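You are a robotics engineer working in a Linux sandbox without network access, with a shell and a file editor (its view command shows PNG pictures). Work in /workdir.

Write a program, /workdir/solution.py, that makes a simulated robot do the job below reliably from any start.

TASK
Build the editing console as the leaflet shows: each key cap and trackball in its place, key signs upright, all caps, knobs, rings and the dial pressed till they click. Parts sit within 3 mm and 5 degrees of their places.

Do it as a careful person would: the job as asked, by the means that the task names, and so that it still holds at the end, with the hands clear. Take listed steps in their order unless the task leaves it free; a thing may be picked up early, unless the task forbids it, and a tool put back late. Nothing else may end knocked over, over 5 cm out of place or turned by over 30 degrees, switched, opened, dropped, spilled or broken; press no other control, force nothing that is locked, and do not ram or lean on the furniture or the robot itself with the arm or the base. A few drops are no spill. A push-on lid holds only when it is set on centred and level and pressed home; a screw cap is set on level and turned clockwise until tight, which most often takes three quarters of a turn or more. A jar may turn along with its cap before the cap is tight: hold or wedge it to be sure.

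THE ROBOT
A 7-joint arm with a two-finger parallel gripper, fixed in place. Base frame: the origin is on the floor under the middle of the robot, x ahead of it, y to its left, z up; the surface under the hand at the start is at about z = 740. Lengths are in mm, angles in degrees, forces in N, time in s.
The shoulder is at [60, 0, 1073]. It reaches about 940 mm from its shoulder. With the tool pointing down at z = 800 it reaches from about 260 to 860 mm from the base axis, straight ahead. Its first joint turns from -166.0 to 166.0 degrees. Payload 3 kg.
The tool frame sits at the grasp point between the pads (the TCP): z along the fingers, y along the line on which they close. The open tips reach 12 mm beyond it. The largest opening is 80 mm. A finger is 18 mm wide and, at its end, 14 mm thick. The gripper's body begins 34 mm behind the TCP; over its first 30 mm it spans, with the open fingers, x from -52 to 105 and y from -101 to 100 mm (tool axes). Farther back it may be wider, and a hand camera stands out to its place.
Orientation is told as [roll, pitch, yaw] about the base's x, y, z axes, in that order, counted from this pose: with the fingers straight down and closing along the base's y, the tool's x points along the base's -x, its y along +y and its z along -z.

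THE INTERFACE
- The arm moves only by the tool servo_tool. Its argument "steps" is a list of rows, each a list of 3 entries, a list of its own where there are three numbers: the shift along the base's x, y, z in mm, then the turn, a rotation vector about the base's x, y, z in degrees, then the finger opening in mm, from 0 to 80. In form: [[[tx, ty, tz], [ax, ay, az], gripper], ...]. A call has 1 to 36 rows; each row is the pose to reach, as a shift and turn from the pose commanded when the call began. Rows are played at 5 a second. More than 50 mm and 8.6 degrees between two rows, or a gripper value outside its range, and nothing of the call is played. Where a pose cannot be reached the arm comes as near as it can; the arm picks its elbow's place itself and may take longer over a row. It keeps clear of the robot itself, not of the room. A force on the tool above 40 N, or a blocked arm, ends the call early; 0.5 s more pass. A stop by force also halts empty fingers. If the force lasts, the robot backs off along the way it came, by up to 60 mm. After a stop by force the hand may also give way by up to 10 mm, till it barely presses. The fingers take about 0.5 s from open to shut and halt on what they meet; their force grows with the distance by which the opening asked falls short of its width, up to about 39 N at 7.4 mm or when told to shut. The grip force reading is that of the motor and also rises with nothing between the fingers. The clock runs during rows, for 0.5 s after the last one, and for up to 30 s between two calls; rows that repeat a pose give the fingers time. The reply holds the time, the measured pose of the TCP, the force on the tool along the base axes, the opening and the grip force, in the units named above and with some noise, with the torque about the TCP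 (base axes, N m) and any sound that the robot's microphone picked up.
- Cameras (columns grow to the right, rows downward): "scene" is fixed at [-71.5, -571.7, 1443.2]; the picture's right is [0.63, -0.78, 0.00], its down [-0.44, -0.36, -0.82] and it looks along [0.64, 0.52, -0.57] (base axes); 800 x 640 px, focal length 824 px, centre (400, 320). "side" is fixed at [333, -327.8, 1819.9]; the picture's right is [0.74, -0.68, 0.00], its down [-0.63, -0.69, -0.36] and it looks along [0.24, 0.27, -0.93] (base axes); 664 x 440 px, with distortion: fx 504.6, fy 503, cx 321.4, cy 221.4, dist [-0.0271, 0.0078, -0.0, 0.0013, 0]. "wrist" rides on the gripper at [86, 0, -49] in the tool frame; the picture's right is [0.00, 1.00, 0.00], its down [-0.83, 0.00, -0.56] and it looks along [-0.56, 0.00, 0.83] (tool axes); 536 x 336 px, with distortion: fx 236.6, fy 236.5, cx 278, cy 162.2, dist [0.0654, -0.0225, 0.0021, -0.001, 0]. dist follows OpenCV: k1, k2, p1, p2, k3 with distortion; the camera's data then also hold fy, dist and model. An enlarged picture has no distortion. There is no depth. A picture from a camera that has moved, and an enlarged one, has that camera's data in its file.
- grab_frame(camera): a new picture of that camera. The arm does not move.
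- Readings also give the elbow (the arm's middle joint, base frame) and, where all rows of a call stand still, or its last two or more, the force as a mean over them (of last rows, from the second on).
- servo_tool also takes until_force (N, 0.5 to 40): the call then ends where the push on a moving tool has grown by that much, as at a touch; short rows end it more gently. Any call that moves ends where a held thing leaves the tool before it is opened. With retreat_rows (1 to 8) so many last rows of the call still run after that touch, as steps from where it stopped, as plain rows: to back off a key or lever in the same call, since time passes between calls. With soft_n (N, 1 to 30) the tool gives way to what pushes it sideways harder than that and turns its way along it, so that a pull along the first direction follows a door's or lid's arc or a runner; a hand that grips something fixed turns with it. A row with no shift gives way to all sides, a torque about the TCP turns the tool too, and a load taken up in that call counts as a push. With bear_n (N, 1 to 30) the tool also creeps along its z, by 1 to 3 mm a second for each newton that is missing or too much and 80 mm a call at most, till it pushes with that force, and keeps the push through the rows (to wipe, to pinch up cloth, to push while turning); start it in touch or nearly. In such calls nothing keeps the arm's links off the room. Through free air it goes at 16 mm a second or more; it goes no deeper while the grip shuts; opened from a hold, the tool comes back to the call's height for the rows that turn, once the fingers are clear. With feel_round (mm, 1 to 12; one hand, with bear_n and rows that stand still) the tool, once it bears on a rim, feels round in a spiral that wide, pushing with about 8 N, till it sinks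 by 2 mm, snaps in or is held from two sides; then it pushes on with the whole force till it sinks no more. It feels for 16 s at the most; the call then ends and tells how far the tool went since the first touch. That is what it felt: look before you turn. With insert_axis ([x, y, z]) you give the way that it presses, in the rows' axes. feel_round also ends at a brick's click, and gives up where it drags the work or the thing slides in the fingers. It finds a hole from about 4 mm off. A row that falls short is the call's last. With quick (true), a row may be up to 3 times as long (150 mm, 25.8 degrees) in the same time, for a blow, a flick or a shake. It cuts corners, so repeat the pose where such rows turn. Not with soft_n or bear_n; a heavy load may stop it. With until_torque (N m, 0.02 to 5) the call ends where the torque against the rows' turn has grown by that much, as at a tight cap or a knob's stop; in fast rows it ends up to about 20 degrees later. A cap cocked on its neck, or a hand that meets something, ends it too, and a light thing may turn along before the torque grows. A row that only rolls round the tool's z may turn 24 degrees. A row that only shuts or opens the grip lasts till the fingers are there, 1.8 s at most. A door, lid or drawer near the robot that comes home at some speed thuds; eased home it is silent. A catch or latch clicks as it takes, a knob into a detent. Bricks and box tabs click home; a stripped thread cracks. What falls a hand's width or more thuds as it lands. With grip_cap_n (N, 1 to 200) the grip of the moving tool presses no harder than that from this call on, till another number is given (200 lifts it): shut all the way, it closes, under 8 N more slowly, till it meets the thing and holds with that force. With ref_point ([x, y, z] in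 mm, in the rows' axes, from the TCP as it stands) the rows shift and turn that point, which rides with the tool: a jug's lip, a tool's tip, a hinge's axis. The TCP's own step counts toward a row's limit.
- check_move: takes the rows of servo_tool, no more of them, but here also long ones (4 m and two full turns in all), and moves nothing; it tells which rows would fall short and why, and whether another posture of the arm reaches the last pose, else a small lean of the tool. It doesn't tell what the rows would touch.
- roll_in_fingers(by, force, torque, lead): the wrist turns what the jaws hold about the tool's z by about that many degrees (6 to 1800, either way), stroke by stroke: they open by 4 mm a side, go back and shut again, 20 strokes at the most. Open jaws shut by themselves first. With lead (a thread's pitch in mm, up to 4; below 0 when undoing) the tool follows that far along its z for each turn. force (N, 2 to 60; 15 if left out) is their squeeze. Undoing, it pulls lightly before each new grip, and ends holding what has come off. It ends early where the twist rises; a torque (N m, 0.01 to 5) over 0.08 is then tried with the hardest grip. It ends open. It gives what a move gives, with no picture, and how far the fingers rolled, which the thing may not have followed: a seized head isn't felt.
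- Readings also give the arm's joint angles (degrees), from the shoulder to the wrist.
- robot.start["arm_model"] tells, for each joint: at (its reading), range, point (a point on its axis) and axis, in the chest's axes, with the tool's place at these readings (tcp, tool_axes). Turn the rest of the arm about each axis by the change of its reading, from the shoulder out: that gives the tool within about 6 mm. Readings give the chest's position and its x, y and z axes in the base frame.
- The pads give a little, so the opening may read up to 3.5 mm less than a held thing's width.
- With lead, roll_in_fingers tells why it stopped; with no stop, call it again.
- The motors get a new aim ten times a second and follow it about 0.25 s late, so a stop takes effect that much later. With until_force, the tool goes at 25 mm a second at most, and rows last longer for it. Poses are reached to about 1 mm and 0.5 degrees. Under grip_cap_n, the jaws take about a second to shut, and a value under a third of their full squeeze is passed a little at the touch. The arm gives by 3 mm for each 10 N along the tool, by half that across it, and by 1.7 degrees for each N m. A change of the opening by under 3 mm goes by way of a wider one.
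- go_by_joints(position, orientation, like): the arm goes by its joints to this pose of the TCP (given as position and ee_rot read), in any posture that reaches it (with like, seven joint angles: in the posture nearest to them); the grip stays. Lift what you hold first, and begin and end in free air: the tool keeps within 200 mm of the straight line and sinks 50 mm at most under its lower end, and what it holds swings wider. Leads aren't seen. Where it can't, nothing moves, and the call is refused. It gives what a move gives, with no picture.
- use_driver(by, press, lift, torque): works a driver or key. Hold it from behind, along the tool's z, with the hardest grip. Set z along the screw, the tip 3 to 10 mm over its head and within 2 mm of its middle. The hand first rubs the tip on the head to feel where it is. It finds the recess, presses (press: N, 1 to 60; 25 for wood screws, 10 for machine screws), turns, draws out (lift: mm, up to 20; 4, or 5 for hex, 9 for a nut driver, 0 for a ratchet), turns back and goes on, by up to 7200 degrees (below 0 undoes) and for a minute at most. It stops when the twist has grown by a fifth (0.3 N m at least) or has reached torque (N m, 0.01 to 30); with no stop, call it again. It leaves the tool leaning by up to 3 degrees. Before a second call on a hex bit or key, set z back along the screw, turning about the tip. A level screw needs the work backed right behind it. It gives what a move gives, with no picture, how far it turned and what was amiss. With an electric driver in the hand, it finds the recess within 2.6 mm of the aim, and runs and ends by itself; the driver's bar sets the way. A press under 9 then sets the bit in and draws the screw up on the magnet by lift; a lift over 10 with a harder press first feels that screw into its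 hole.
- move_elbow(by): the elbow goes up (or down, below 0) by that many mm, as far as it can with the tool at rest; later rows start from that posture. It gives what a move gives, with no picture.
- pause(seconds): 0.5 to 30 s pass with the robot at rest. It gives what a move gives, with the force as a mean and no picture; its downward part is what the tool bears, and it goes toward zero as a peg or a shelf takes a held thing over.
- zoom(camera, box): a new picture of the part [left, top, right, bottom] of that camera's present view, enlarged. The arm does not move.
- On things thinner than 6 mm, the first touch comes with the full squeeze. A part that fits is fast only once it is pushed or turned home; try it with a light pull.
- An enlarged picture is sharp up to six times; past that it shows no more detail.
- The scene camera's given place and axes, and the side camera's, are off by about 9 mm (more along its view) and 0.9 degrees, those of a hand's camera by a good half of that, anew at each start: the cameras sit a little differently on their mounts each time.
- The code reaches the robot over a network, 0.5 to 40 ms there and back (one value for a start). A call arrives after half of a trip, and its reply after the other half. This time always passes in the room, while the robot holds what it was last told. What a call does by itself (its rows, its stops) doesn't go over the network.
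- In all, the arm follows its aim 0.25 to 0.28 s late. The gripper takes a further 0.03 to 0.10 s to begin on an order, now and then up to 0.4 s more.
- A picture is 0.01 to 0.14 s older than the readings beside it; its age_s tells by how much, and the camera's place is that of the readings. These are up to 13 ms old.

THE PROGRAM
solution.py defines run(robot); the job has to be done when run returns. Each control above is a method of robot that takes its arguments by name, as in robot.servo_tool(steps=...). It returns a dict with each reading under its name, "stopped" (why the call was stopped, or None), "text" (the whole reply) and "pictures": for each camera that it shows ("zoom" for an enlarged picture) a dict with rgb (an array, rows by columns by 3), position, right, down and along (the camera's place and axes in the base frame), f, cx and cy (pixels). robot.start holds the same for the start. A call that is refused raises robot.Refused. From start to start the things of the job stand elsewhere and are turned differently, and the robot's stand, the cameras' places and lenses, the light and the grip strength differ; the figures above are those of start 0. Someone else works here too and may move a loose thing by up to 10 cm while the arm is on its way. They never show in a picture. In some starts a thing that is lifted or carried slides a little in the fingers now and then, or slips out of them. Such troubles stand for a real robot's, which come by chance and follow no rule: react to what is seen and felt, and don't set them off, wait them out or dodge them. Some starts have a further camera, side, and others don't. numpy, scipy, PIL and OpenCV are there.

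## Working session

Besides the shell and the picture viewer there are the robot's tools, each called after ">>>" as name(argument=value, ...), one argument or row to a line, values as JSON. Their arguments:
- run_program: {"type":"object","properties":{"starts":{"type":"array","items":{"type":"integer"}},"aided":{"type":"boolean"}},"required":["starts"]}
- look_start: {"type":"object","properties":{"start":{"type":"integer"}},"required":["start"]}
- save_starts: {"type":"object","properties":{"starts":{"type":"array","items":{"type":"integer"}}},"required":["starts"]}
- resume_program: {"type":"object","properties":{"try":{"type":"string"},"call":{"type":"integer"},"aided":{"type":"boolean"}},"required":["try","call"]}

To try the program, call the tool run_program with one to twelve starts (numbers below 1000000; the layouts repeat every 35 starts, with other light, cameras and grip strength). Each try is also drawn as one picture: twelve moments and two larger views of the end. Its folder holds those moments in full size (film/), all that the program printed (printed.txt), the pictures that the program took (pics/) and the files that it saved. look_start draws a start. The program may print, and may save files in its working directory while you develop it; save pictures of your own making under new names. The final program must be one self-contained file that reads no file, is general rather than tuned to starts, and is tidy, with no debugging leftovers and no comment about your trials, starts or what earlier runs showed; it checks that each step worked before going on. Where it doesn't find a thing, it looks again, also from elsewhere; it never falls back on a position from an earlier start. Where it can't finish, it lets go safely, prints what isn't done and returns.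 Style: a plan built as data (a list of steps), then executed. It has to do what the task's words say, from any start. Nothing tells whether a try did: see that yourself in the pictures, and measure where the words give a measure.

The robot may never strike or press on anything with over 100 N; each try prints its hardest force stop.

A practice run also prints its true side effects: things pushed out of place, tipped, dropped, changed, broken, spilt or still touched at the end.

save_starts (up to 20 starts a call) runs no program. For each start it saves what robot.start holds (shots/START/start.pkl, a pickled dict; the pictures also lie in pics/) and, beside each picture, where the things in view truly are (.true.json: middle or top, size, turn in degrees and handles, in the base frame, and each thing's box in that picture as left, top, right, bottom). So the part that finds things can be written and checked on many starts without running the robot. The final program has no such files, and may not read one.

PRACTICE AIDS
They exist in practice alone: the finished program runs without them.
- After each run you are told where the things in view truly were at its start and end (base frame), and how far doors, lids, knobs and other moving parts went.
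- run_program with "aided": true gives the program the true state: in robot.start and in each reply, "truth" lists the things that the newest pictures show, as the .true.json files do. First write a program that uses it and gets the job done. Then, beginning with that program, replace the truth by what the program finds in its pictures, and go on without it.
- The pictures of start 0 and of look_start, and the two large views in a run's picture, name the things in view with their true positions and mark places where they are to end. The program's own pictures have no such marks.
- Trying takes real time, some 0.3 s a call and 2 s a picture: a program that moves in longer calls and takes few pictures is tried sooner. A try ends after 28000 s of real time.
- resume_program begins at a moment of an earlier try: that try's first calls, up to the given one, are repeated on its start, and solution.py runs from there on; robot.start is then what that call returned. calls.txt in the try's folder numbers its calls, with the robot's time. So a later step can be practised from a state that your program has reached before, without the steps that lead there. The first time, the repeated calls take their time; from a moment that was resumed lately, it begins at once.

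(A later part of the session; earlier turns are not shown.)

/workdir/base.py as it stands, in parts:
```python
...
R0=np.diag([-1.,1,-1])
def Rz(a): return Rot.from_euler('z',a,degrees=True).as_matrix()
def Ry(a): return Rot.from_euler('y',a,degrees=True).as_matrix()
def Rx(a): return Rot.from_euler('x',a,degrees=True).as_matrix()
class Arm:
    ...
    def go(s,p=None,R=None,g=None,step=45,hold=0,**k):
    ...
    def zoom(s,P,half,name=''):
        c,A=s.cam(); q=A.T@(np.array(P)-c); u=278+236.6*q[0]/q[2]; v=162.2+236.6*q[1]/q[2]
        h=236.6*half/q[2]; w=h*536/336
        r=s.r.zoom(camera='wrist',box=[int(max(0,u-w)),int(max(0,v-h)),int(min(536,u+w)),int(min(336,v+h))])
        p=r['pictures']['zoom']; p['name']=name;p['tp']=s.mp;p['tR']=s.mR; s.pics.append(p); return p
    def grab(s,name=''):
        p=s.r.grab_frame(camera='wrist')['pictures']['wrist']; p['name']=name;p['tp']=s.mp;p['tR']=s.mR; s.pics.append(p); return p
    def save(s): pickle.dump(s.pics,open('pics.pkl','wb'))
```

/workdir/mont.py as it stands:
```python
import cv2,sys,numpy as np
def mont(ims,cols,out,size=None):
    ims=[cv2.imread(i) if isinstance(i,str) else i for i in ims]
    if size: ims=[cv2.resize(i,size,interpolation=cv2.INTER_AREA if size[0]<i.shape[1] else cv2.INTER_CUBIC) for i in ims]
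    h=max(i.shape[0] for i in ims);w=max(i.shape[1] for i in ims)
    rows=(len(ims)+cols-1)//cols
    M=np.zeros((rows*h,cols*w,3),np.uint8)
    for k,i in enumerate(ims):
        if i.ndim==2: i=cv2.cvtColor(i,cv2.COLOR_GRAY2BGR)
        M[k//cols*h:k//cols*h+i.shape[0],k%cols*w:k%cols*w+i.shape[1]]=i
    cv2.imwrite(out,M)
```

View /workdir/v/m1.png

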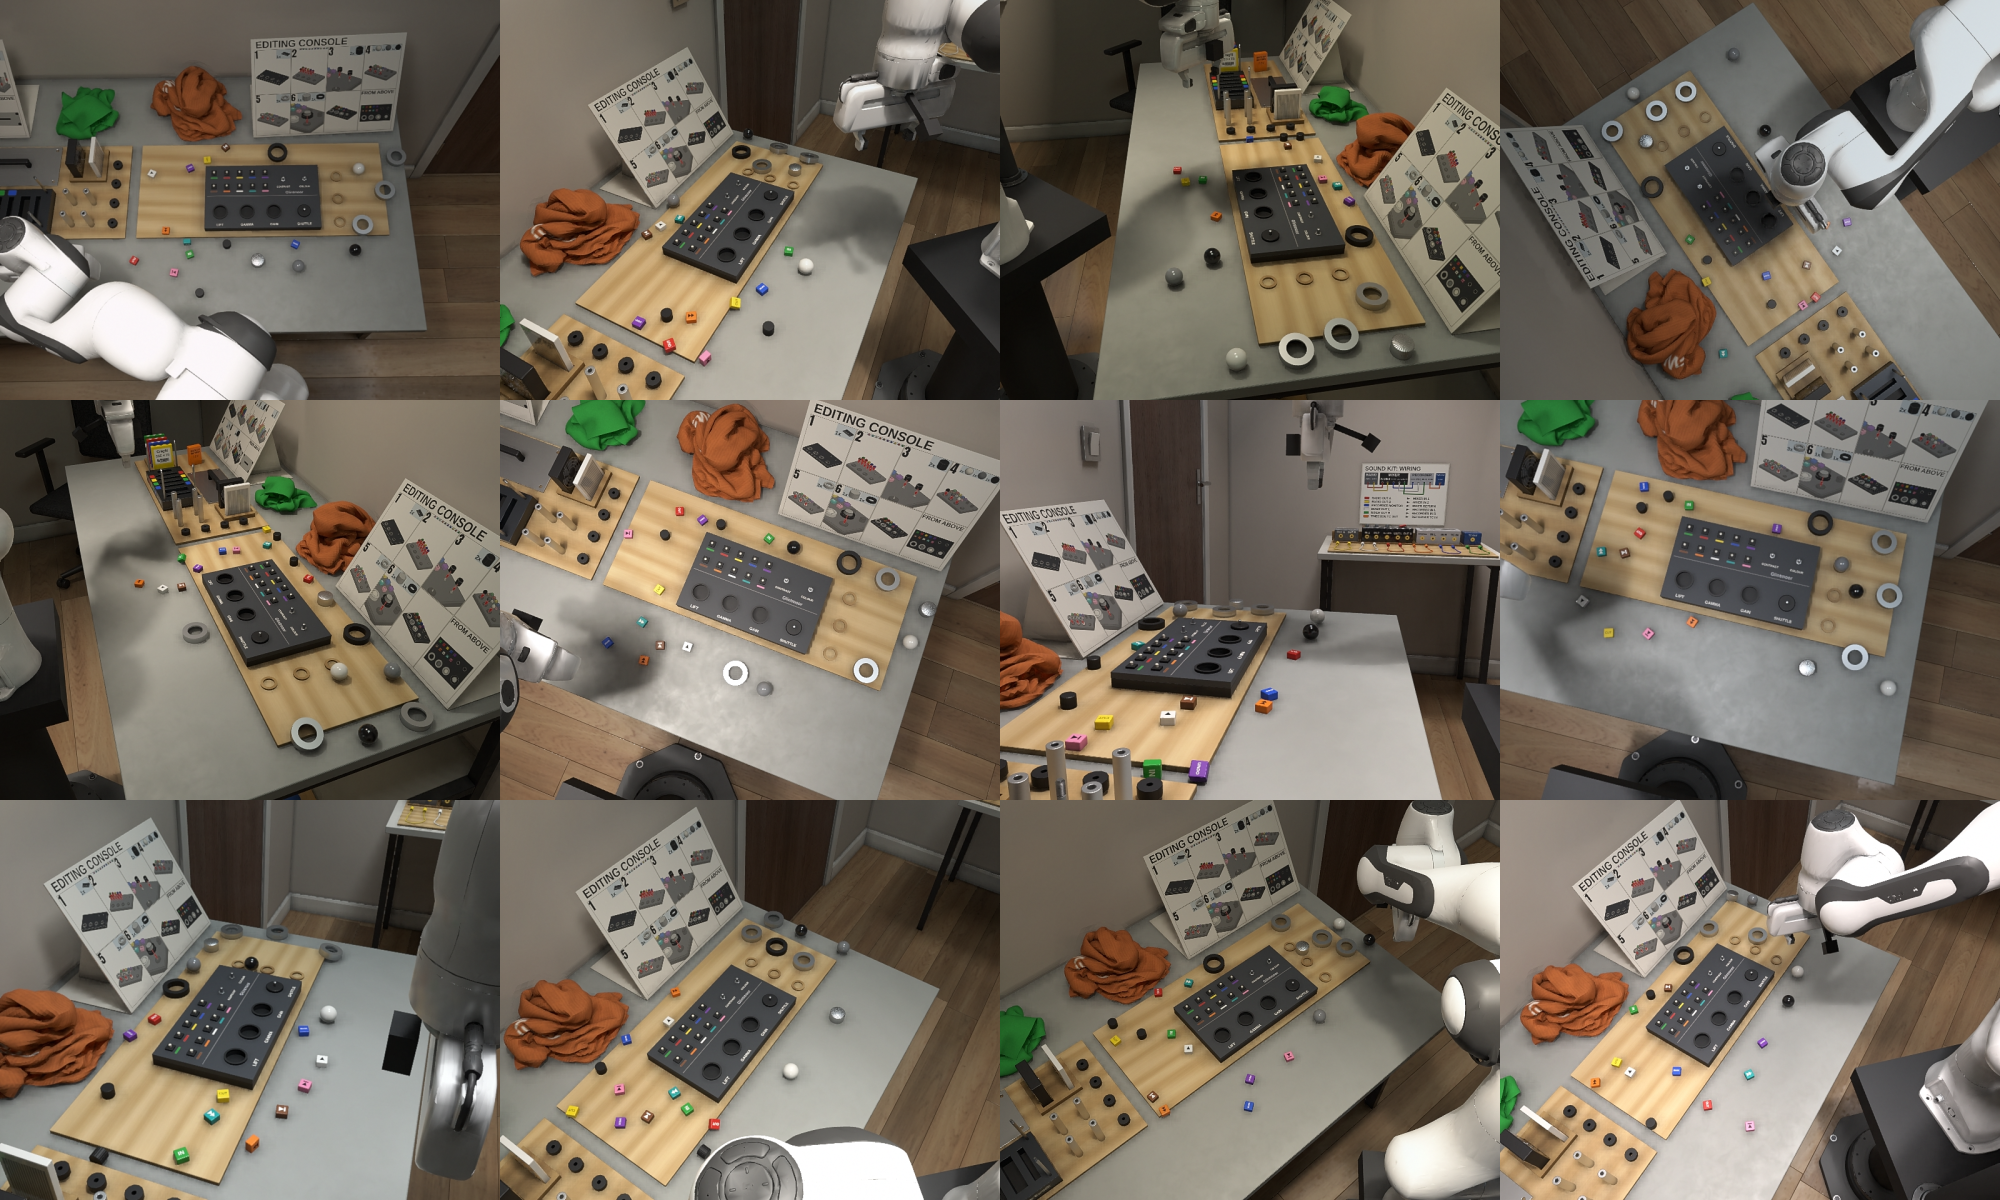

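```bash
cd /workdir; cat base.py > solution.py; cat >> solution.py <<'E'
def run(robot):
    a=Arm(robot)
    def look(P,d,yaw,tilt=0,roll=0,ang=20):
        R=Rz(yaw)@Ry(tilt)@Rx(roll)@R0
        ray=R@np.array([-np.sin(np.radians(ang)),0,np.cos(np.radians(ang))])
        a.go(np.array(P)-d*ray-R@np.array([86,0,-49.]),R,hold=2)
    P=[655,80,775]
    for d,yaw,tilt,roll,ang in [(170,0,0,0,20),(260,0,0,0,10),(170,0,0,0,40),(180,-85,0,0,25),(180,-45,0,0,25),(180,45,0,0,25),(180,90,0,0,25),(200,140,0,0,25),(200,0,-25,0,25),(200,0,25,0,25),(200,0,0,25,25),(200,0,0,-25,25)]:
        look(P,d,yaw,tilt,roll,ang); a.zoom(P,60,'cal'); a.pics[-1]['r']={k:v for k,v in a.last.items() if k!='pictures'}; a.grab('calw')
    for P in [[670,-80,775],[575,-100,775],[575,-10,775],[575,80,775]]:
        for yaw,ang in [(0,40),(80,25),(-80,25)]:
            look(P,150,yaw,0,0,ang); a.zoom(P,45,'feat')
    for P in [[650,-230,745],[650,20,745],[650,300,745],[480,300,745],[480,20,745],[480,-230,745]]:
        look(P,380,0,10,0,22); a.grab('survey')
    a.save()
E
```

```text
(no output)
```

>>> run_program(
  starts=[0],
)

```text
start 0: the program ran to its end; ended at 89 s after 72 calls; force stops 0; side effects: none; picture: runs/005_start0/film.png
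truly, at the start (base frame, mm): black trackball middle [674.0, -368.0, 757.0], turned 80.0 degrees; grey trackball middle [439.0, -234.0, 757.0], turned 13.0 degrees; white trackball middle [672.0, -279.0, 766.0], turned -29.0 degrees; green key cap middle [605.0, 306.0, 755.0], turned 106.0 degrees; red key cap middle [414.0, 336.0, 746.0], turned 108.0 degrees; yellow key cap middle [667.0, 225.0, 755.0], turned 65.0 degrees; blue key cap middle [632.0, 352.0, 755.0], turned 99.0 degrees; purple key cap middle [540.0, 392.0, 750.0], turned -173.0 degrees; brown key cap middle [738.0, 190.0, 755.0], turned 82.0 degrees; orange key cap middle [758.0, 349.0, 755.0], turned 165.0 degrees; white key cap middle [420.0, 116.0, 746.0], turned 67.0 degrees; teal key cap middle [767.0, 97.0, 755.0], turned 152.0 degrees; pink key cap middle [610.0, 228.0, 755.0], turned -44.0 degrees; silver ball ring middle [591.0, -350.0, 753.0], turned 96.0 degrees; silver ball ring middle [747.0, -281.0, 756.0], turned 139.0 degrees; silver ball ring middle [770.0, -175.0, 756.0], turned -21.0 degrees
truly, at the end (base frame, mm): black trackball middle [674.0, -368.0, 757.0], turned 80.0 degrees; grey trackball middle [439.0, -234.0, 757.0], turned 13.0 degrees; white trackball middle [672.0, -279.0, 766.0], turned -29.0 degrees; green key cap middle [605.0, 306.0, 755.0], turned 106.0 degrees; red key cap middle [414.0, 336.0, 746.0], turned 108.0 degrees; yellow key cap middle [667.0, 225.0, 755.0], turned 65.0 degrees; blue key cap middle [632.0, 352.0, 755.0], turned 99.0 degrees; purple key cap middle [540.0, 392.0, 750.0], turned -173.0 degrees; brown key cap middle [738.0, 190.0, 755.0], turned 82.0 degrees; orange key cap middle [758.0, 349.0, 755.0], turned 165.0 degrees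; white key cap middle [420.0, 116.0, 746.0], turned 67.0 degrees; teal key cap middle [767.0, 97.0, 755.0], turned 152.0 degrees; pink key cap middle [610.0, 228.0, 755.0], turned -44.0 degrees; silver ball ring middle [591.0, -350.0, 753.0], turned 96.0 degrees; silver ball ring middle [747.0, -281.0, 756.0], turned 139.0 degrees; silver ball ring middle [770.0, -175.0, 756.0], turned -21.0 degrees
 -> [657.4, -83.3, 838.9] [0.1, 0.0, 0.1] [0.2, 0.6, -0.1] 80.4 0.0 None [('mean force', [0.15, -0.22, -0.45])]
go [673.9 -57.7 861.9] 80 -> [673.6, -57.3, 862.0] [-0.1, 0.1, 80.2] [-0.1, -0.3, -0.4] 80.4 0.0 None [('mean force', [-0.06, 0.18, 0.08])]
go [ 673.9 -102.3  861.9] 80 -> [673.1, -102.4, 861.7] [0.2, 0.0, -79.9] [-0.2, 0.1, -0.3] 80.4 0.0 None [('mean force', [-0.06, 0.35, 0.0])]
go [ 564.6 -100.   840.9] 80 -> [565.4, -100.9, 840.5] [-0.1, -0.1, 0.1] [-1.0, -0.3, -0.2] 80.4 0.0 None [('mean force', [-0.42, 0.0, 0.23])]
go [578.9 -77.7 861.9] 80 -> [578.5, -77.8, 862.8] [0.1, 0.0, 80.1] [0.5, -0.2, -0.4] 80.4 0.1 None [('mean force', [-0.46, 0.2, -0.23])]
go [ 578.9 -122.3  861.9] 80 -> [578.4, -123.0, 862.0] [0.2, 0.0, -80.0] [0.2, -0.7, -0.1] 80.4 0.0 None [('mean force', [-0.02, 0.01, -0.16])]
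go [564.6 -10.  840.9] 80 -> [565.5, -9.5, 841.4] [-0.2, -0.1, 0.1] [0.1, -0.4, 0.2] 80.4 0.1 None [('mean force', [-0.31, 0.09, 0.24])]
go [578.9  12.3 861.9] 80 -> [579.7, 13.4, 862.3] [-0.1, 0.1, 80.2] [-0.2, 0.5, 0.5] 80.4 0.0 None [('mean force', [-0.29, -0.17, -0.06])]
go [578.9 -32.3 861.9] 80 -> [578.7, -32.7, 861.8] [0.3, -0.1, -79.8] [-1.7, -0.5, 0.2] 80.4 0.0 None [('mean force', [0.13, -0.23, 0.43])]
go [564.6  80.  840.9] 80 -> [565.1, 79.9, 841.0] [-0.1, -0.2, 0.1] [0.2, -0.4, 0.2] 80.4 0.0 None [('mean force', [0.0, 0.05, -0.21])]
go [578.9 102.3 861.9] 80 -> [578.9, 102.0, 861.2] [0.0, -0.1, 80.1] [0.2, -0.5, -1.0] 80.4 0.0 None [('mean force', [0.17, 0.13, 0.17])]
go [578.9  57.7 861.9] 80 -> [578.9, 58.3, 862.1] [0.1, 0.0, -80.0] [-0.5, 0.2, 0.4] 80.4 0.2 None [('mean force', [0.02, -0.19, 0.63])]
go [ 647.2 -230.  1053.5] 80 -> [646.8, -230.0, 1053.3] [0.0, 10.2, -0.1] [-0.3, 0.4, -0.4] 80.4 0.1 None [('mean force', [-0.18, -0.15, 0.58])]
go [ 647.2   20.  1053.5] 80 -> [649.2, 21.8, 1052.5] [0.0, 10.2, -0.1] [0.8, -0.3, 0.6] 80.4 0.0 None [('mean force', [0.16, 0.8, -0.23])]
go [ 647.2  300.  1053.5] 80 -> [647.8, 298.9, 1052.8] [0.0, 10.2, -0.1] [-0.2, 0.5, 0.5] 80.4 0.0 None [('mean force', [-0.18, 0.46, 0.13])]
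go [ 477.2  300.  1053.5] 80 -> [478.0, 301.8, 1052.4] [0.0, 10.1, -0.1] [-0.3, 0.0, -0.4] 80.4 0.1 None [('mean force', [-0.96, -0.03, 0.04])]
go [ 477.2   20.  1053.5] 80 -> [476.5, 20.0, 1053.5] [0.0, 10.2, -0.1] [0.2, 0.2, -0.3] 80.4 0.1 None [('mean force', [-0.05, -0.72, 0.3])]
go [ 477.2 -230.  1053.5] 80 -> [479.1, -228.5, 1054.2] [0.0, 9.9, 0.0] [-0.3, 0.1, 0.2] 80.4 0.0 None [('mean force', [0.33, -0.74, -0.08])]
```

```bash
cd /workdir; cat > ana.py <<'E'
import numpy as np, cv2, pickle
from scipy.spatial.transform import Rotation as Rot
from scipy.optimize import least_squares
from mont import mont
np.set_printoptions(suppress=True,precision=3,linewidth=160)
def cam(p,corr=None):
    A=np.array([p['right'],p['down'],p['along']]).T; U,_,V=np.linalg.svd(A); A=U@V; c=np.array(p['position'],float)
    if corr is not None: c=c+A@corr[:3]; A=A@Rot.from_rotvec(corr[3:6],degrees=True).as_matrix()
    return c,A
def proj(p,P,corr=None,off=0,fs=1):
    c,A=cam(p,corr); q=(np.asarray(P,float)-c)@A; x=q[...,0]/q[...,2]; y=q[...,1]/q[...,2]
    if 'dist' in p:
        k1,k2,p1,p2,k3=p['dist']; r=x*x+y*y; f=1+k1*r+k2*r*r; f=np.where(r>3,1,f)
        x,y=x*f+2*p1*x*y+p2*(r+2*x*x),y*f+p1*(r+2*y*y)+2*p2*x*y
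    uv=np.stack([p['cx']+off+fs*p['f']*x,p['cy']+off+fs*p.get('fy',p['f'])*y],-1); uv[q[...,2]<0]=-1e4
    return uv
def ortho(p,x0,x1,y0,y1,z,res,corr=None,off=0):
    X,Y=np.meshgrid(np.arange(x1,x0,-res),np.arange(y1,y0,-res),indexing='ij')
    uv=proj(p,np.stack([X,Y,X*0+z],-1),corr,off).astype(np.float32)
    return cv2.remap(p['rgb'],uv[...,0],uv[...,1],cv2.INTER_LINEAR)
E
python3 -c "
from ana import *
ps=pickle.load(open('runs/005_start0/pics.pkl','rb'))
for p in ps[:24:2]+ps[1:6:2]:
    c,A=cam(p); print(p['name'],p['tR'].T@(c-p['tp']),Rot.from_matrix(p['tR'].T@A).as_euler('xyz',degrees=True),p['f'],p['cx'],p['cy'],p['rgb'].shape)
mont([ortho(p,600,720,-30,190,775,.4)[...,::-1] for p in ps if p['name']=='cal'],3,'v/m1.png')
"

```

```text
cal [ 85.302  -0.951 -48.7  ] [-34.149   0.051  89.921] 465.6 267.5 283.0 (332, 536, 3)
cal [ 84.9  -1.  -48.5] [-34.159   0.07   89.866] 678.1 268.9 459.2 (332, 536, 3)
cal [ 85.2  -0.8 -48.5] [-34.151   0.067  89.873] 469.3 270.3 121.0 (332, 536, 3)
cal [ 84.745   0.974 -48.598] [-34.131  -0.034  89.892] 497.9 268.5 243.9 (332, 536, 3)
cal [ 84.711   0.289 -48.7  ] [-34.105  -0.009  89.953] 497.9 269.5 243.9 (332, 536, 3)
cal [ 85.942  -1.287 -48.598] [-34.216   0.109  89.902] 494.8 267.5 242.4 (332, 536, 3)
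cal [ 86.902  -0.933 -48.598] [-34.255   0.133  89.893] 494.8 266.5 244.4 (332, 536, 3)
cal [ 87.108   0.153 -48.396] [-34.355  -0.021  89.934] 549.3 268.6 251.1 (332, 536, 3)
cal [ 85.473  -0.887 -48.29 ] [-34.08    0.133  89.924] 549.3 268.6 253.4 (332, 536, 3)
cal [ 85.007  -0.832 -49.075] [-34.092   0.045  89.922] 549.3 267.5 253.4 (332, 536, 3)
cal [ 85.174  -0.878 -48.694] [-34.115   0.06   89.943] 549.3 268.6 255.7 (332, 536, 3)
cal [ 84.934  -0.665 -48.235] [-34.136   0.059  89.915] 549.3 268.6 253.4 (332, 536, 3)
calw [ 85.302  -1.051 -48.7  ] [-34.159   0.053  89.924] 236.6 278.0 162.2 (336, 536, 3)
calw [ 84.9  -1.  -48.5] [-34.154   0.072  89.864] 236.6 278.0 162.2 (336, 536, 3)
calw [ 85.2  -0.8 -48.5] [-34.151   0.067  89.873] 236.6 278.0 162.2 (336, 536, 3)
```

View /workdir/v/m1.png

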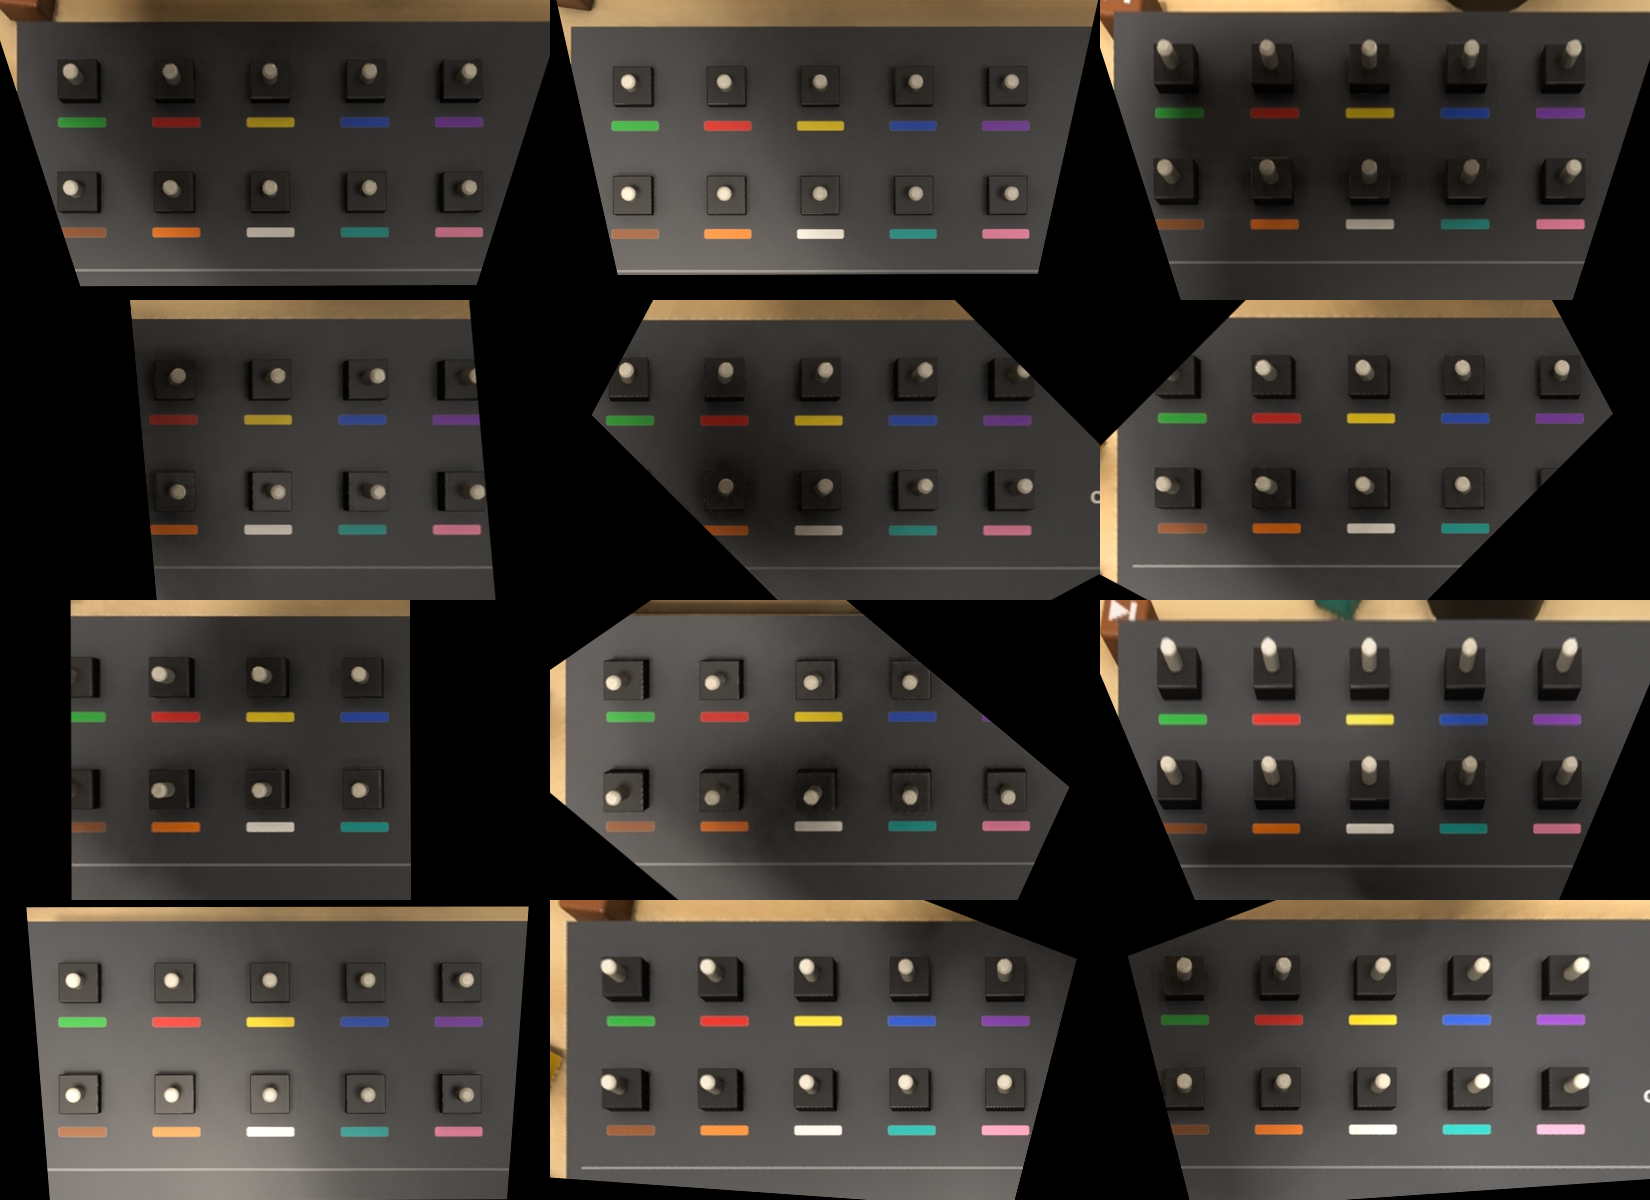

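```bash
cd /workdir; cat > ba.py <<'E'
from ana import *
import sys
ps=pickle.load(open('runs/005_start0/pics.pkl','rb'))
bars=np.array([[671-44*r,157.5-38*k,775] for r in range(2) for k in range(5)])
obs=[]
for i,p in enumerate(ps):
    if p['name'] not in('cal','calw','feat'): continue
    for j,b in enumerate(bars):
        res=.125; c=b.copy()
        for it in range(2):
            o=ortho(p,c[0]-6,c[0]+6,c[1]-14,c[1]+14,775,res).astype(float)
            if (o.sum(2)==0).any(): c=None;break
            bg=np.median(o.reshape(-1,3),0); d=np.clip(o-bg,0,None).sum(2); hi=np.percentile(d,90)
            m=np.clip((d/hi-.3)/.4,0,1); n,l,st,ce=cv2.connectedComponentsWithStats((m>0).astype(np.uint8)); k=1+st[1:,4].argmax(); m*=l==k
            if not 55<m.sum()*res*res<100 or hi<30: c=None;break
            I,J=np.indices(m.shape); c=np.array([c[0]+6-res*(I*m).sum()/m.sum(),c[1]+14-res*(J*m).sum()/m.sum(),775])
        if c is not None: obs.append((i,j,proj(p,c[None])[0],m.sum()*res*res))
print(len(obs),np.median([o[3] for o in obs]))
M=Rot.from_euler('xyz',[-34.24,0,90],degrees=True).as_matrix()
def totool(p):
    q=dict(p); A=p['tR']@M; q['position']=p['tp']+p['tR']@[86,0,-48.55]; q['right'],q['down'],q['along']=A.T; return q
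for names in (['cal'],['cal','feat'],['cal','calw','feat']):
 for mode,V in (('cam',ps),('tool',[totool(p) for p in ps])):
  O=[o for o in obs if ps[o[0]]['name'] in names]
  def f(x):
    B=np.array([[-x[10]*(r-.5),-x[11]*(k-2),0] for r in range(2) for k in range(5)])@Rot.from_euler('z',x[9],degrees=True).as_matrix().T+x[6:9]
    return np.concatenate([proj(V[i],B[j][None],x[:6],x[13] if 'dist' in V[i] else -.5,1+x[12]/100)[0]-uv for i,j,uv,_ in O]+[x[12:14]*.01])
  s=least_squares(f,[0,0,0,0,0,0,649,81,775,0,44,38,0,0],loss='soft_l1',f_scale=.5)
  r=s.fun[:-2].reshape(-1,2); print(names,mode,s.x,np.sqrt((r**2).mean()))
  if names==['cal']:
    for i in sorted(set(o[0] for o in O)):
      rr=r[[o[0]==i for o in O]]; print('   ',i,len(rr),rr.mean(0),rr.std(0))
for p in ps:
    if p['name']!='calw':
      c,A=cam(p);c2,A2=cam(totool(p)); print(p['tp'],c-c2,Rot.from_matrix(A@A2.T).as_rotvec(degrees=True))
E
python3 ba.py
```

```text
194 78.65980179325817
['cal'] cam [  0.492   0.245   6.839   0.037  -0.034   0.037 650.942  82.566 776.782   0.002  42.094  36.126  -0.208   0.   ] 0.46518800297088936
    0 7 [0.319 0.113] [0.248 0.044]
    2 8 [-0.096 -0.012] [0.194 0.088]
    4 7 [-0.056  0.069] [0.267 0.093]
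    6 4 [-0.552 -0.889] [0.084 0.256]
    8 7 [-0.208 -0.352] [0.143 0.207]
    10 7 [-0.027 -0.562] [0.776 0.726]
    12 6 [ 0.055 -0.176] [0.03  0.278]
    14 7 [ 0.211 -0.328] [0.427 0.378]
    16 8 [-0.488  0.583] [0.396 0.141]
    18 10 [ 0.266 -0.099] [0.354 0.084]
    20 9 [-0.178  0.443] [0.289 0.17 ]
    22 8 [0.48  0.135] [0.501 0.132]
['cal'] tool [  0.365   0.564   5.432   0.117   0.082  -0.126 650.329  83.184 777.236   0.087  42.035  36.018   0.619   0.   ] 0.3890189155245902
    0 7 [-0.166  0.   ] [0.316 0.141]
    2 8 [-0.048  0.116] [0.203 0.091]
    4 7 [-0.08   0.201] [0.376 0.039]
    6 4 [ 0.375 -0.066] [0.063 0.094]
    8 7 [ 0.293 -0.069] [0.244 0.247]
    10 7 [-0.282 -0.127] [0.71  0.695]
    12 6 [ 0.262 -0.253] [0.114 0.3  ]
    14 7 [-0.085  0.44 ] [0.397 0.408]
    16 8 [-0.144 -0.267] [0.418 0.139]
    18 10 [-0.048 -0.354] [0.38  0.182]
    20 9 [-0.092 -0.103] [0.205 0.038]
    22 8 [0.085 0.499] [0.266 0.238]
['cal', 'feat'] cam [  0.492   0.245   6.839   0.037  -0.034   0.037 650.942  82.566 776.782   0.002  42.094  36.126  -0.208   0.   ] 0.46518800297088936
['cal', 'feat'] tool [  0.365   0.564   5.432   0.117   0.082  -0.126 650.329  83.184 777.236   0.087  42.035  36.018   0.619   0.   ] 0.3890189155245902
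['cal', 'calw', 'feat'] cam [  0.473   0.294   6.815   0.048  -0.026   0.024 650.94   82.561 776.823   0.014  42.084  36.13   -0.195  -0.481] 0.4362160101385249
['cal', 'calw', 'feat'] tool [  0.294   0.452   5.972   0.074   0.109  -0.149 650.327  83.191 777.264   0.122  42.033  36.05    0.274  -0.498] 0.3820723971277877
[683.3  79.7 887.3] [ 0.7  -0.95  0.15] [0.051 0.091 0.079]
[695.2  80.2 983.3] [ 1.1  -1.   -0.05] [0.07  0.081 0.134]
[632.5  80.8 856.4] [ 0.8  -0.8  -0.05] [0.067 0.089 0.127]
[655.6  70.3 889.3] [ 1.08  -1.165  0.05 ] [0.105 0.043 0.108]
[662.2  73.7 889.3] [ 1.117 -0.705  0.15 ] [0.089 0.102 0.046]
[661.9  87.  889.2] [ 0.951 -0.869  0.05 ] [0.06  0.095 0.097]
[655.6  90.3 889. ] [ 0.935 -0.9    0.05 ] [0.015 0.133 0.107]
[654.1  80.9 907. ] [ 0.75 -0.83 -0.15] [0.09  0.075 0.066]
[600.2  79.9 895.1] [ 0.587 -0.887 -0.012] [0.088 0.16  0.125]
[712.3  79.1 893.3] [ 1.124 -0.83   0.054] [0.073 0.148 0.052]
[657.1  24.3 894.5] [ 0.824 -0.86  -0.237] [0.06  0.089 0.105]
[656.5 135.3 895.1] [ 1.064 -0.738 -0.008] [0.059 0.13  0.034]
[657.4 -83.3 838.9] [ 1.3   -0.865 -0.05 ] [0.107 0.135 0.105]
[673.6 -57.3 862. ] [ 0.907 -0.553  0.   ] [0.017 0.063 0.054]
[ 673.1 -102.4  861.7] [ 1.048 -0.938  0.05 ] [0.12  0.065 0.124]
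[ 565.4 -100.9  840.5] [ 0.885 -0.634 -0.3  ] [0.049 0.07  0.054]
[578.5 -77.8 862.8] [ 0.902 -0.866 -0.05 ] [0.076 0.075 0.059]
[ 578.4 -123.   862. ] [ 0.901 -1.064 -0.25 ] [0.121 0.102 0.103]
[565.5  -9.5 841.4] [ 1.085 -1.019 -0.2  ] [0.09  0.145 0.104]
[579.7  13.4 862.3] [ 1.007 -0.753 -0.2  ] [0.099 0.121 0.119]
[578.7 -32.7 861.8] [ 0.894 -0.979 -0.099] [0.099 0.13  0.09 ]
[565.1  79.9 841. ] [ 0.969 -0.834 -0.049] [0.045 0.067 0.132]
[578.9 102.  861.2] [ 0.8   -0.497  0.2  ] [0.001 0.064 0.056]
[578.9  58.3 862.1] [ 1.117 -0.979 -0.05 ] [0.095 0.058 0.102]
[ 646.8 -230.  1053.3] [ 1.143 -0.833 -0.012] [0.097 0.079 0.094]
[ 649.2   21.8 1052.5] [ 1.043 -0.833 -0.112] [0.06  0.082 0.071]
[ 647.8  298.9 1052.8] [ 0.943 -0.733 -0.012] [0.063 0.087 0.059]
[ 478.   301.8 1052.4] [ 1.053 -0.733 -0.079] [0.079 0.156 0.066]
[ 476.5   20.  1053.5] [ 1.143 -0.833 -0.112] [0.099 0.066 0.034]
[ 479.1 -228.5 1054.2] [ 1.172 -1.    -0.113] [0.028 0.123 0.12 ]
```

```bash
cd /workdir; cat >> ana.py <<'E'
M=Rot.from_euler('xyz',[-34.24,0,90],degrees=True).as_matrix()
def totool(p):
    q=dict(p); A=p['tR']@M; q['position']=p['tp']+p['tR']@[86,0,-48.55]; q['right'],q['down'],q['along']=A.T; return q
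CORR=np.array([0.294,0.452,6.3,0.074,0.109,-0.149])
E
python3 -c "
from ana import *
ps=[totool(p) for p in pickle.load(open('runs/005_start0/pics.pkl','rb'))]
F=[p for p in ps if p['name']=='feat']
ims=[]
for i,p in enumerate(F):
    x,y=[[670,-80],[575,-100],[575,-10],[575,80]][i//3]
    o=ortho(p,x-40,x+40,y-60,y+60,777.2,.25,CORR,-.5); o=(255*(o/255.)**.6).astype(np.uint8)
    ims.append(o[...,::-1])
mont(ims,3,'v/m1.png')
mont([ortho(p,300,900,-450,550,749,1.25,CORR,-.5)[...,::-1] for p in ps if p['name']=='survey'],2,'v/m2.png')
"

```

```text
(no output)
```

View /workdir/v/m1.png

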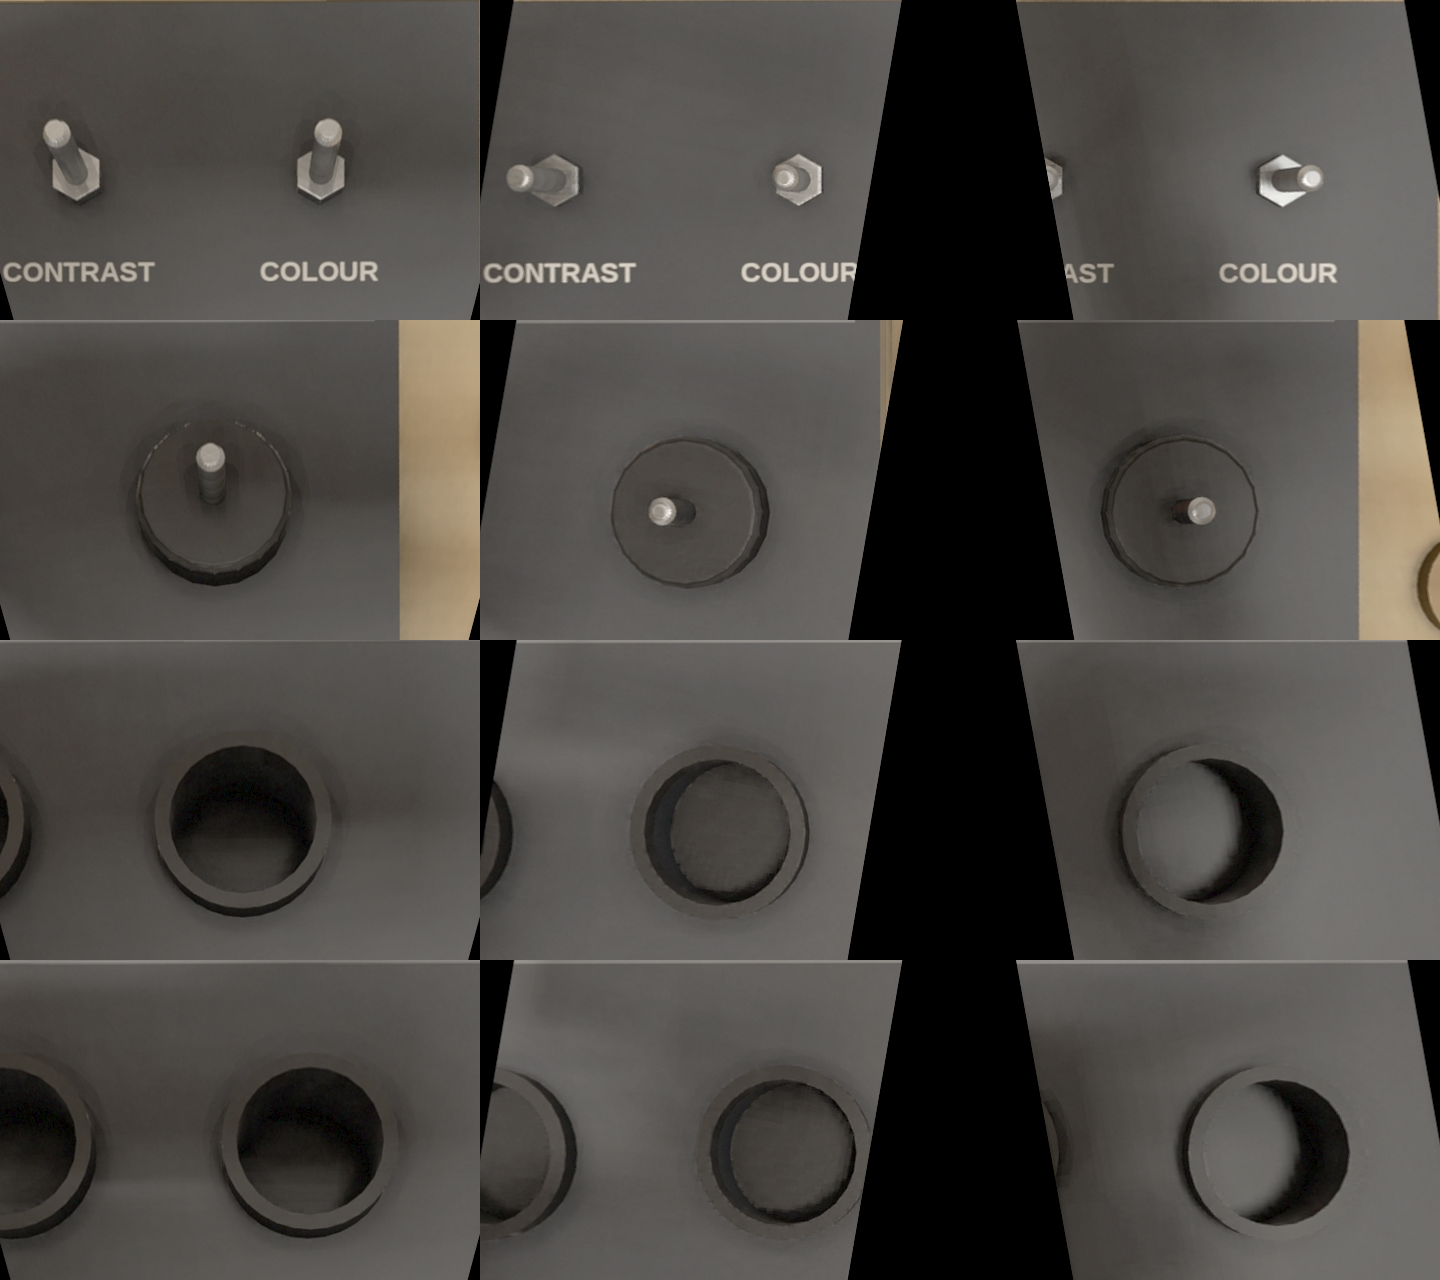

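View /workdir/v/m2.png

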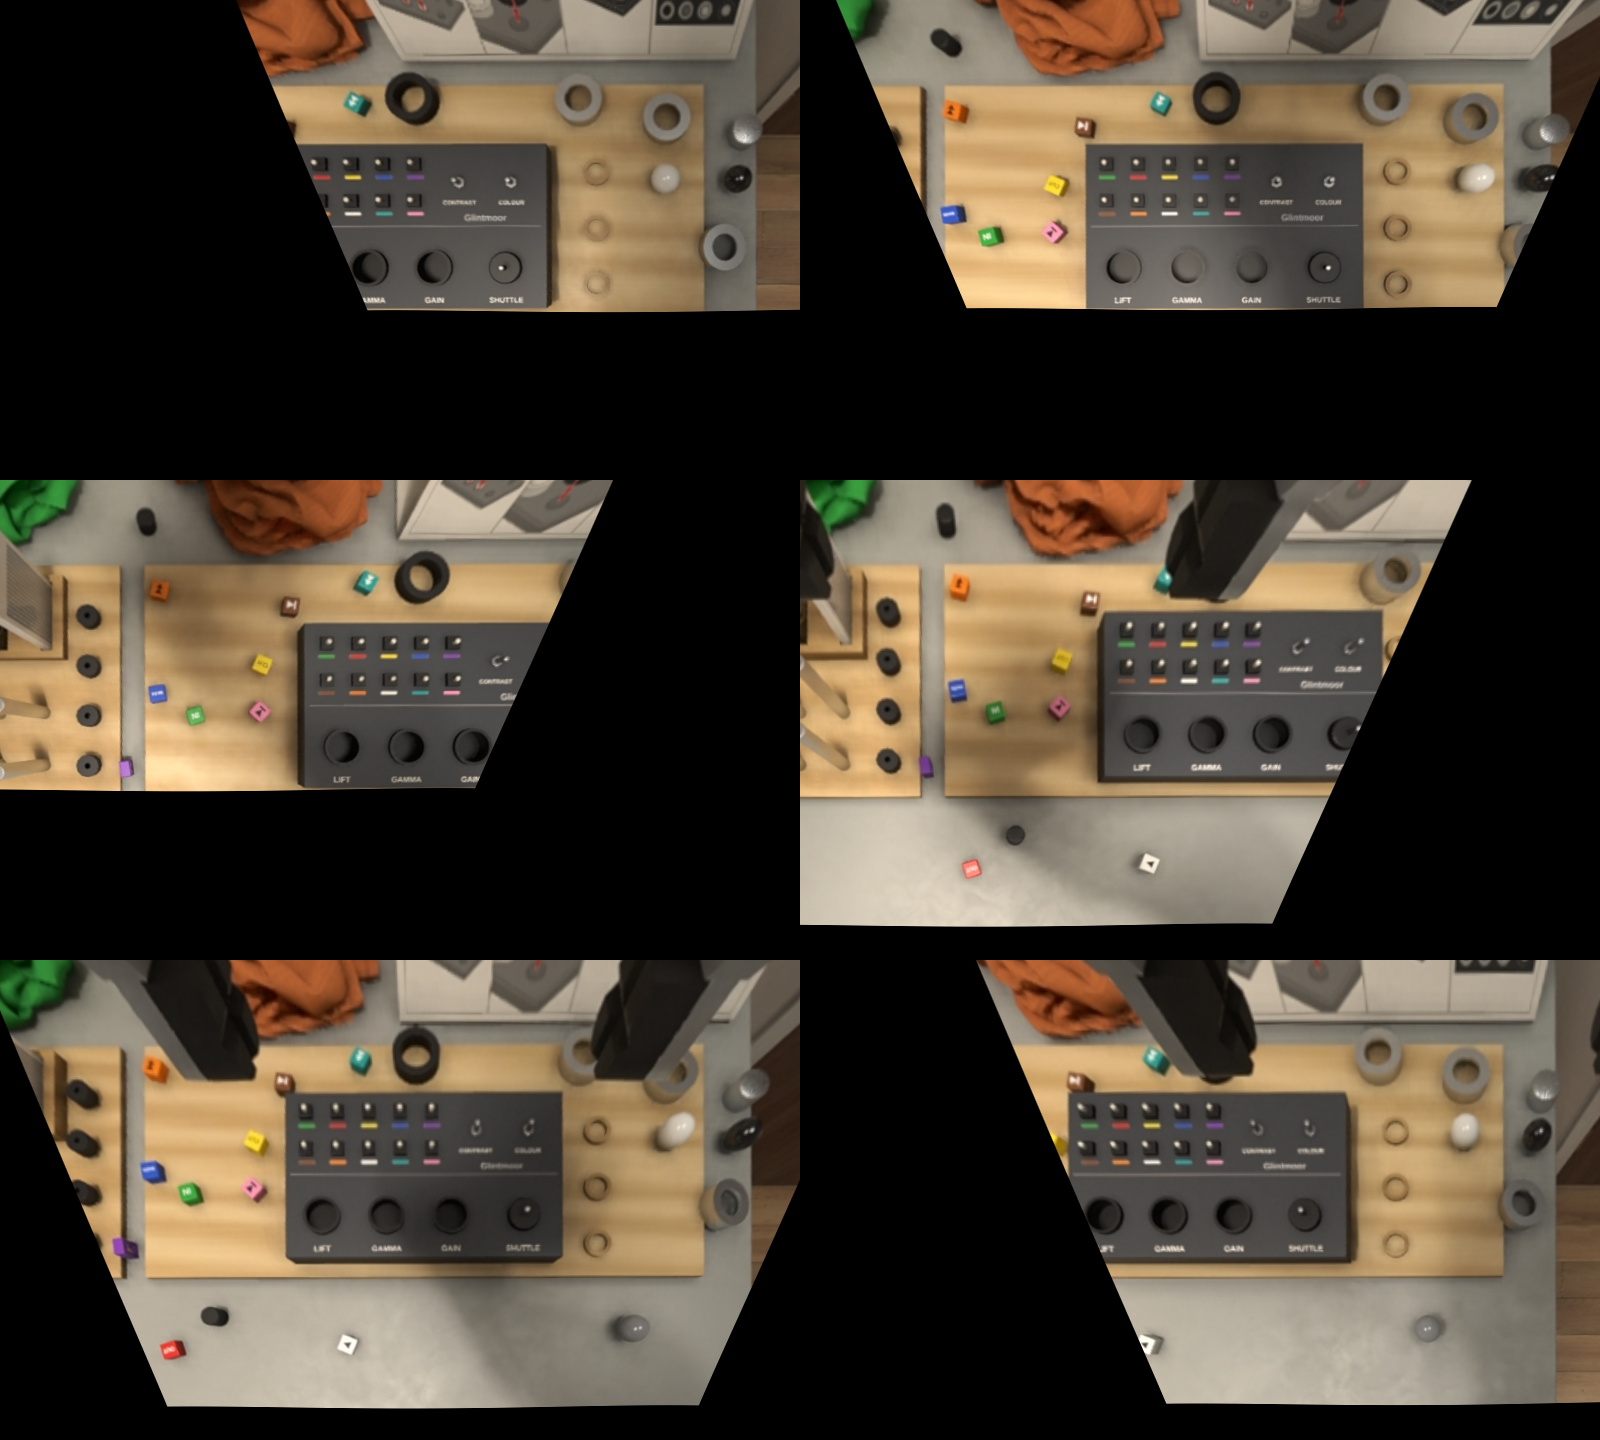

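```bash
cd /workdir; cat > meas.py <<'E'
from ana import *
from scipy.optimize import minimize
from scipy.ndimage import map_coordinates as mc
ps=[totool(p) for p in pickle.load(open('runs/005_start0/pics.pkl','rb'))]
F=[p for p in ps if p['name']=='feat'];C=[p for p in ps if p['name']=='cal'];S=[p for p in ps if p['name']=='survey']
P4=pickle.load(open('runs/004_start0/pics.pkl','rb'));P4=[totool(p) for p in P4]
def samp(p,P):
    if 'g' not in p: p['g']=np.log(cv2.GaussianBlur(p['rgb'].astype(np.float32),(0,0),.8)+10)
    uv=proj(p,P,CORR,-.5); return np.stack([mc(p['g'][...,k],[uv[:,1],uv[:,0]],order=1,mode='nearest') for k in range(3)],1)
a=np.linspace(0,2*np.pi,120,endpoint=False);N=np.c_[np.cos(a),np.sin(a),0*a]
def circ(V,x0,name,d=.25):
    def f(x,d): return -sum(np.sqrt(np.abs(samp(p,x[:3]+N*(x[3]+d))-samp(p,x[:3]+N*(x[3]-d))).sum(1)+.01).mean() for p in V)/len(V)
    x=np.array(x0,float)
    for dd in (2*d,d): s=minimize(f,x,args=(dd,),method='Nelder-Mead',options=dict(initial_simplex=np.vstack([x,x+np.eye(4)*.5])));x=s.x
    print(name,x-[*O,0],s.fun)
O=np.array([610.33,11.19,740])
def tri(obs):
    A=[];b=[]
    for p,P in obs:
        c,_=cam(p,CORR);d=np.array(P)-c;d/=np.linalg.norm(d);Q=np.eye(3)-np.outer(d,d);A.append(Q);b.append(Q@c)
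    return np.linalg.lstsq(np.vstack(A),np.concatenate(b),rcond=None)[0]
if __name__=='__main__':
  def px(i,u,v):
    x,y=[[670,-80],[575,-100],[575,-10],[575,80]][i//3]; return F[i],[x+40-.25*(v%320),y+60-.25*(u%480),777.2]
  for n,i,pts,r in [('shaft1',0,[(57,133),(520,178)],3),('shaft2',0,[(328,132),(787,178),(1309,178)],3),('jog',3,[(210,458),(662,511),(1201,510)],3),('hub',3,[(214,497),(686,512),(1183,511)],18.5),('gain_in',6,[(243,819),(717,831),(1209,830)],18),('gain_out',6,[(243,819),(717,831),(1209,830)],21.5),('gam_in',9,[(310,1141),(783,1151),(1275,1151)],18),('gam_out',9,[(310,1141),(783,1151),(1275,1151)],21.5)]:
    P=tri([px(i+k,*q) for k,q in enumerate(pts)]);print(n,'tri',P-O); circ(F[i:i+3],[*P,r],n)
  for r in range(2):
    for k in (1,2,3): circ(C,[686.3-42*r,83.2+36*(2-k),787,2.7],f'stem{r}{k}')
  W=[p for p in ps if p['name']=='calw']
  circ(W[3:8],[566,131,781,18],'lift')
  def rect(V,x0,name,d=.8):
    t=np.linspace(0,1,100)[:,None]
    def pts(x,d):
        c=np.array([[x[0]-d,x[2]-d,x[4]],[x[1]+d,x[2]-d,x[4]],[x[1]+d,x[3]+d,x[4]],[x[0]-d,x[3]+d,x[4]]]);return np.vstack([c[i]*(1-t)+c[(i+1)%4]*t for i in range(4)])
    def f(x,d): return -sum(np.sqrt(np.abs(samp(p,pts(x,d))-samp(p,pts(x,-d))).sum(1)+.01).mean() for p in V)/len(V)
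    x=np.array(x0,float)
    for dd in (4*d,2*d,d): s=minimize(f,x,args=(dd,),method='Nelder-Mead',options=dict(initial_simplex=np.vstack([x,x+np.eye(5)*2])));x=s.x
    print(name,x-O[[0,0,1,1,2]],s.fun)
  rect(S+W+F,[522,710,-149,171,777],'console');rect(S+W,[505,795,-329,370,749],'board')
E
python3 meas.py
```

```text
shaft1 tri [ 54.627 -51.211  49.319]
shaft1 [ 54.608 -51.159  49.472   3.089] -1.0245946645736694
shaft2 tri [  54.797 -111.18    48.729]
shaft2 [  55.233 -111.019   49.002    2.832] -0.9938297271728516
jog tri [ -43.279 -104.861   51.828]
jog [ -43.276 -104.871   51.963    3.112] -1.4582380056381226
hub tri [ -43.307 -105.026   41.742]
hub [ -43.363 -104.875   41.642   18.096] -0.8286128044128418
gain_in tri [-42.983 -21.898  40.633]
gain_in [-43.188 -21.895  40.84   17.672] -1.1289547681808472
gain_out tri [-42.983 -21.898  40.633]
gain_out [-43.203 -21.922  40.797  21.344] -0.711179792881012
gam_in tri [-43.149  51.927  40.373]
gam_in [-43.379  51.98   40.759  17.646] -1.2579658031463623
gam_out tri [-43.149  51.927  40.373]
gam_out [-43.394  52.058  40.689  21.319] -0.6958596110343933
stem01 [ 75.623 108.196  45.602   2.852] -1.2154587507247925
stem02 [75.751 72.132 45.587  2.853] -1.2271186113357544
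stem03 [75.833 36.051 45.621  2.841] -1.2149618864059448
stem11 [ 33.538 108.114  45.599   2.828] -1.2453489303588867
stem12 [33.632 72.058 45.585  2.816] -1.2548900842666626
stem13 [33.73  35.996 45.6    2.801] -1.2312828302383423
lift [-39.657 123.002  35.255  15.677] -0.5294015407562256
console [ -90.263   99.526 -150.915  144.624   37.102] -0.48269692063331604
board [-104.937  183.314 -340.008  357.912    9.377] -0.30230090022087097
```

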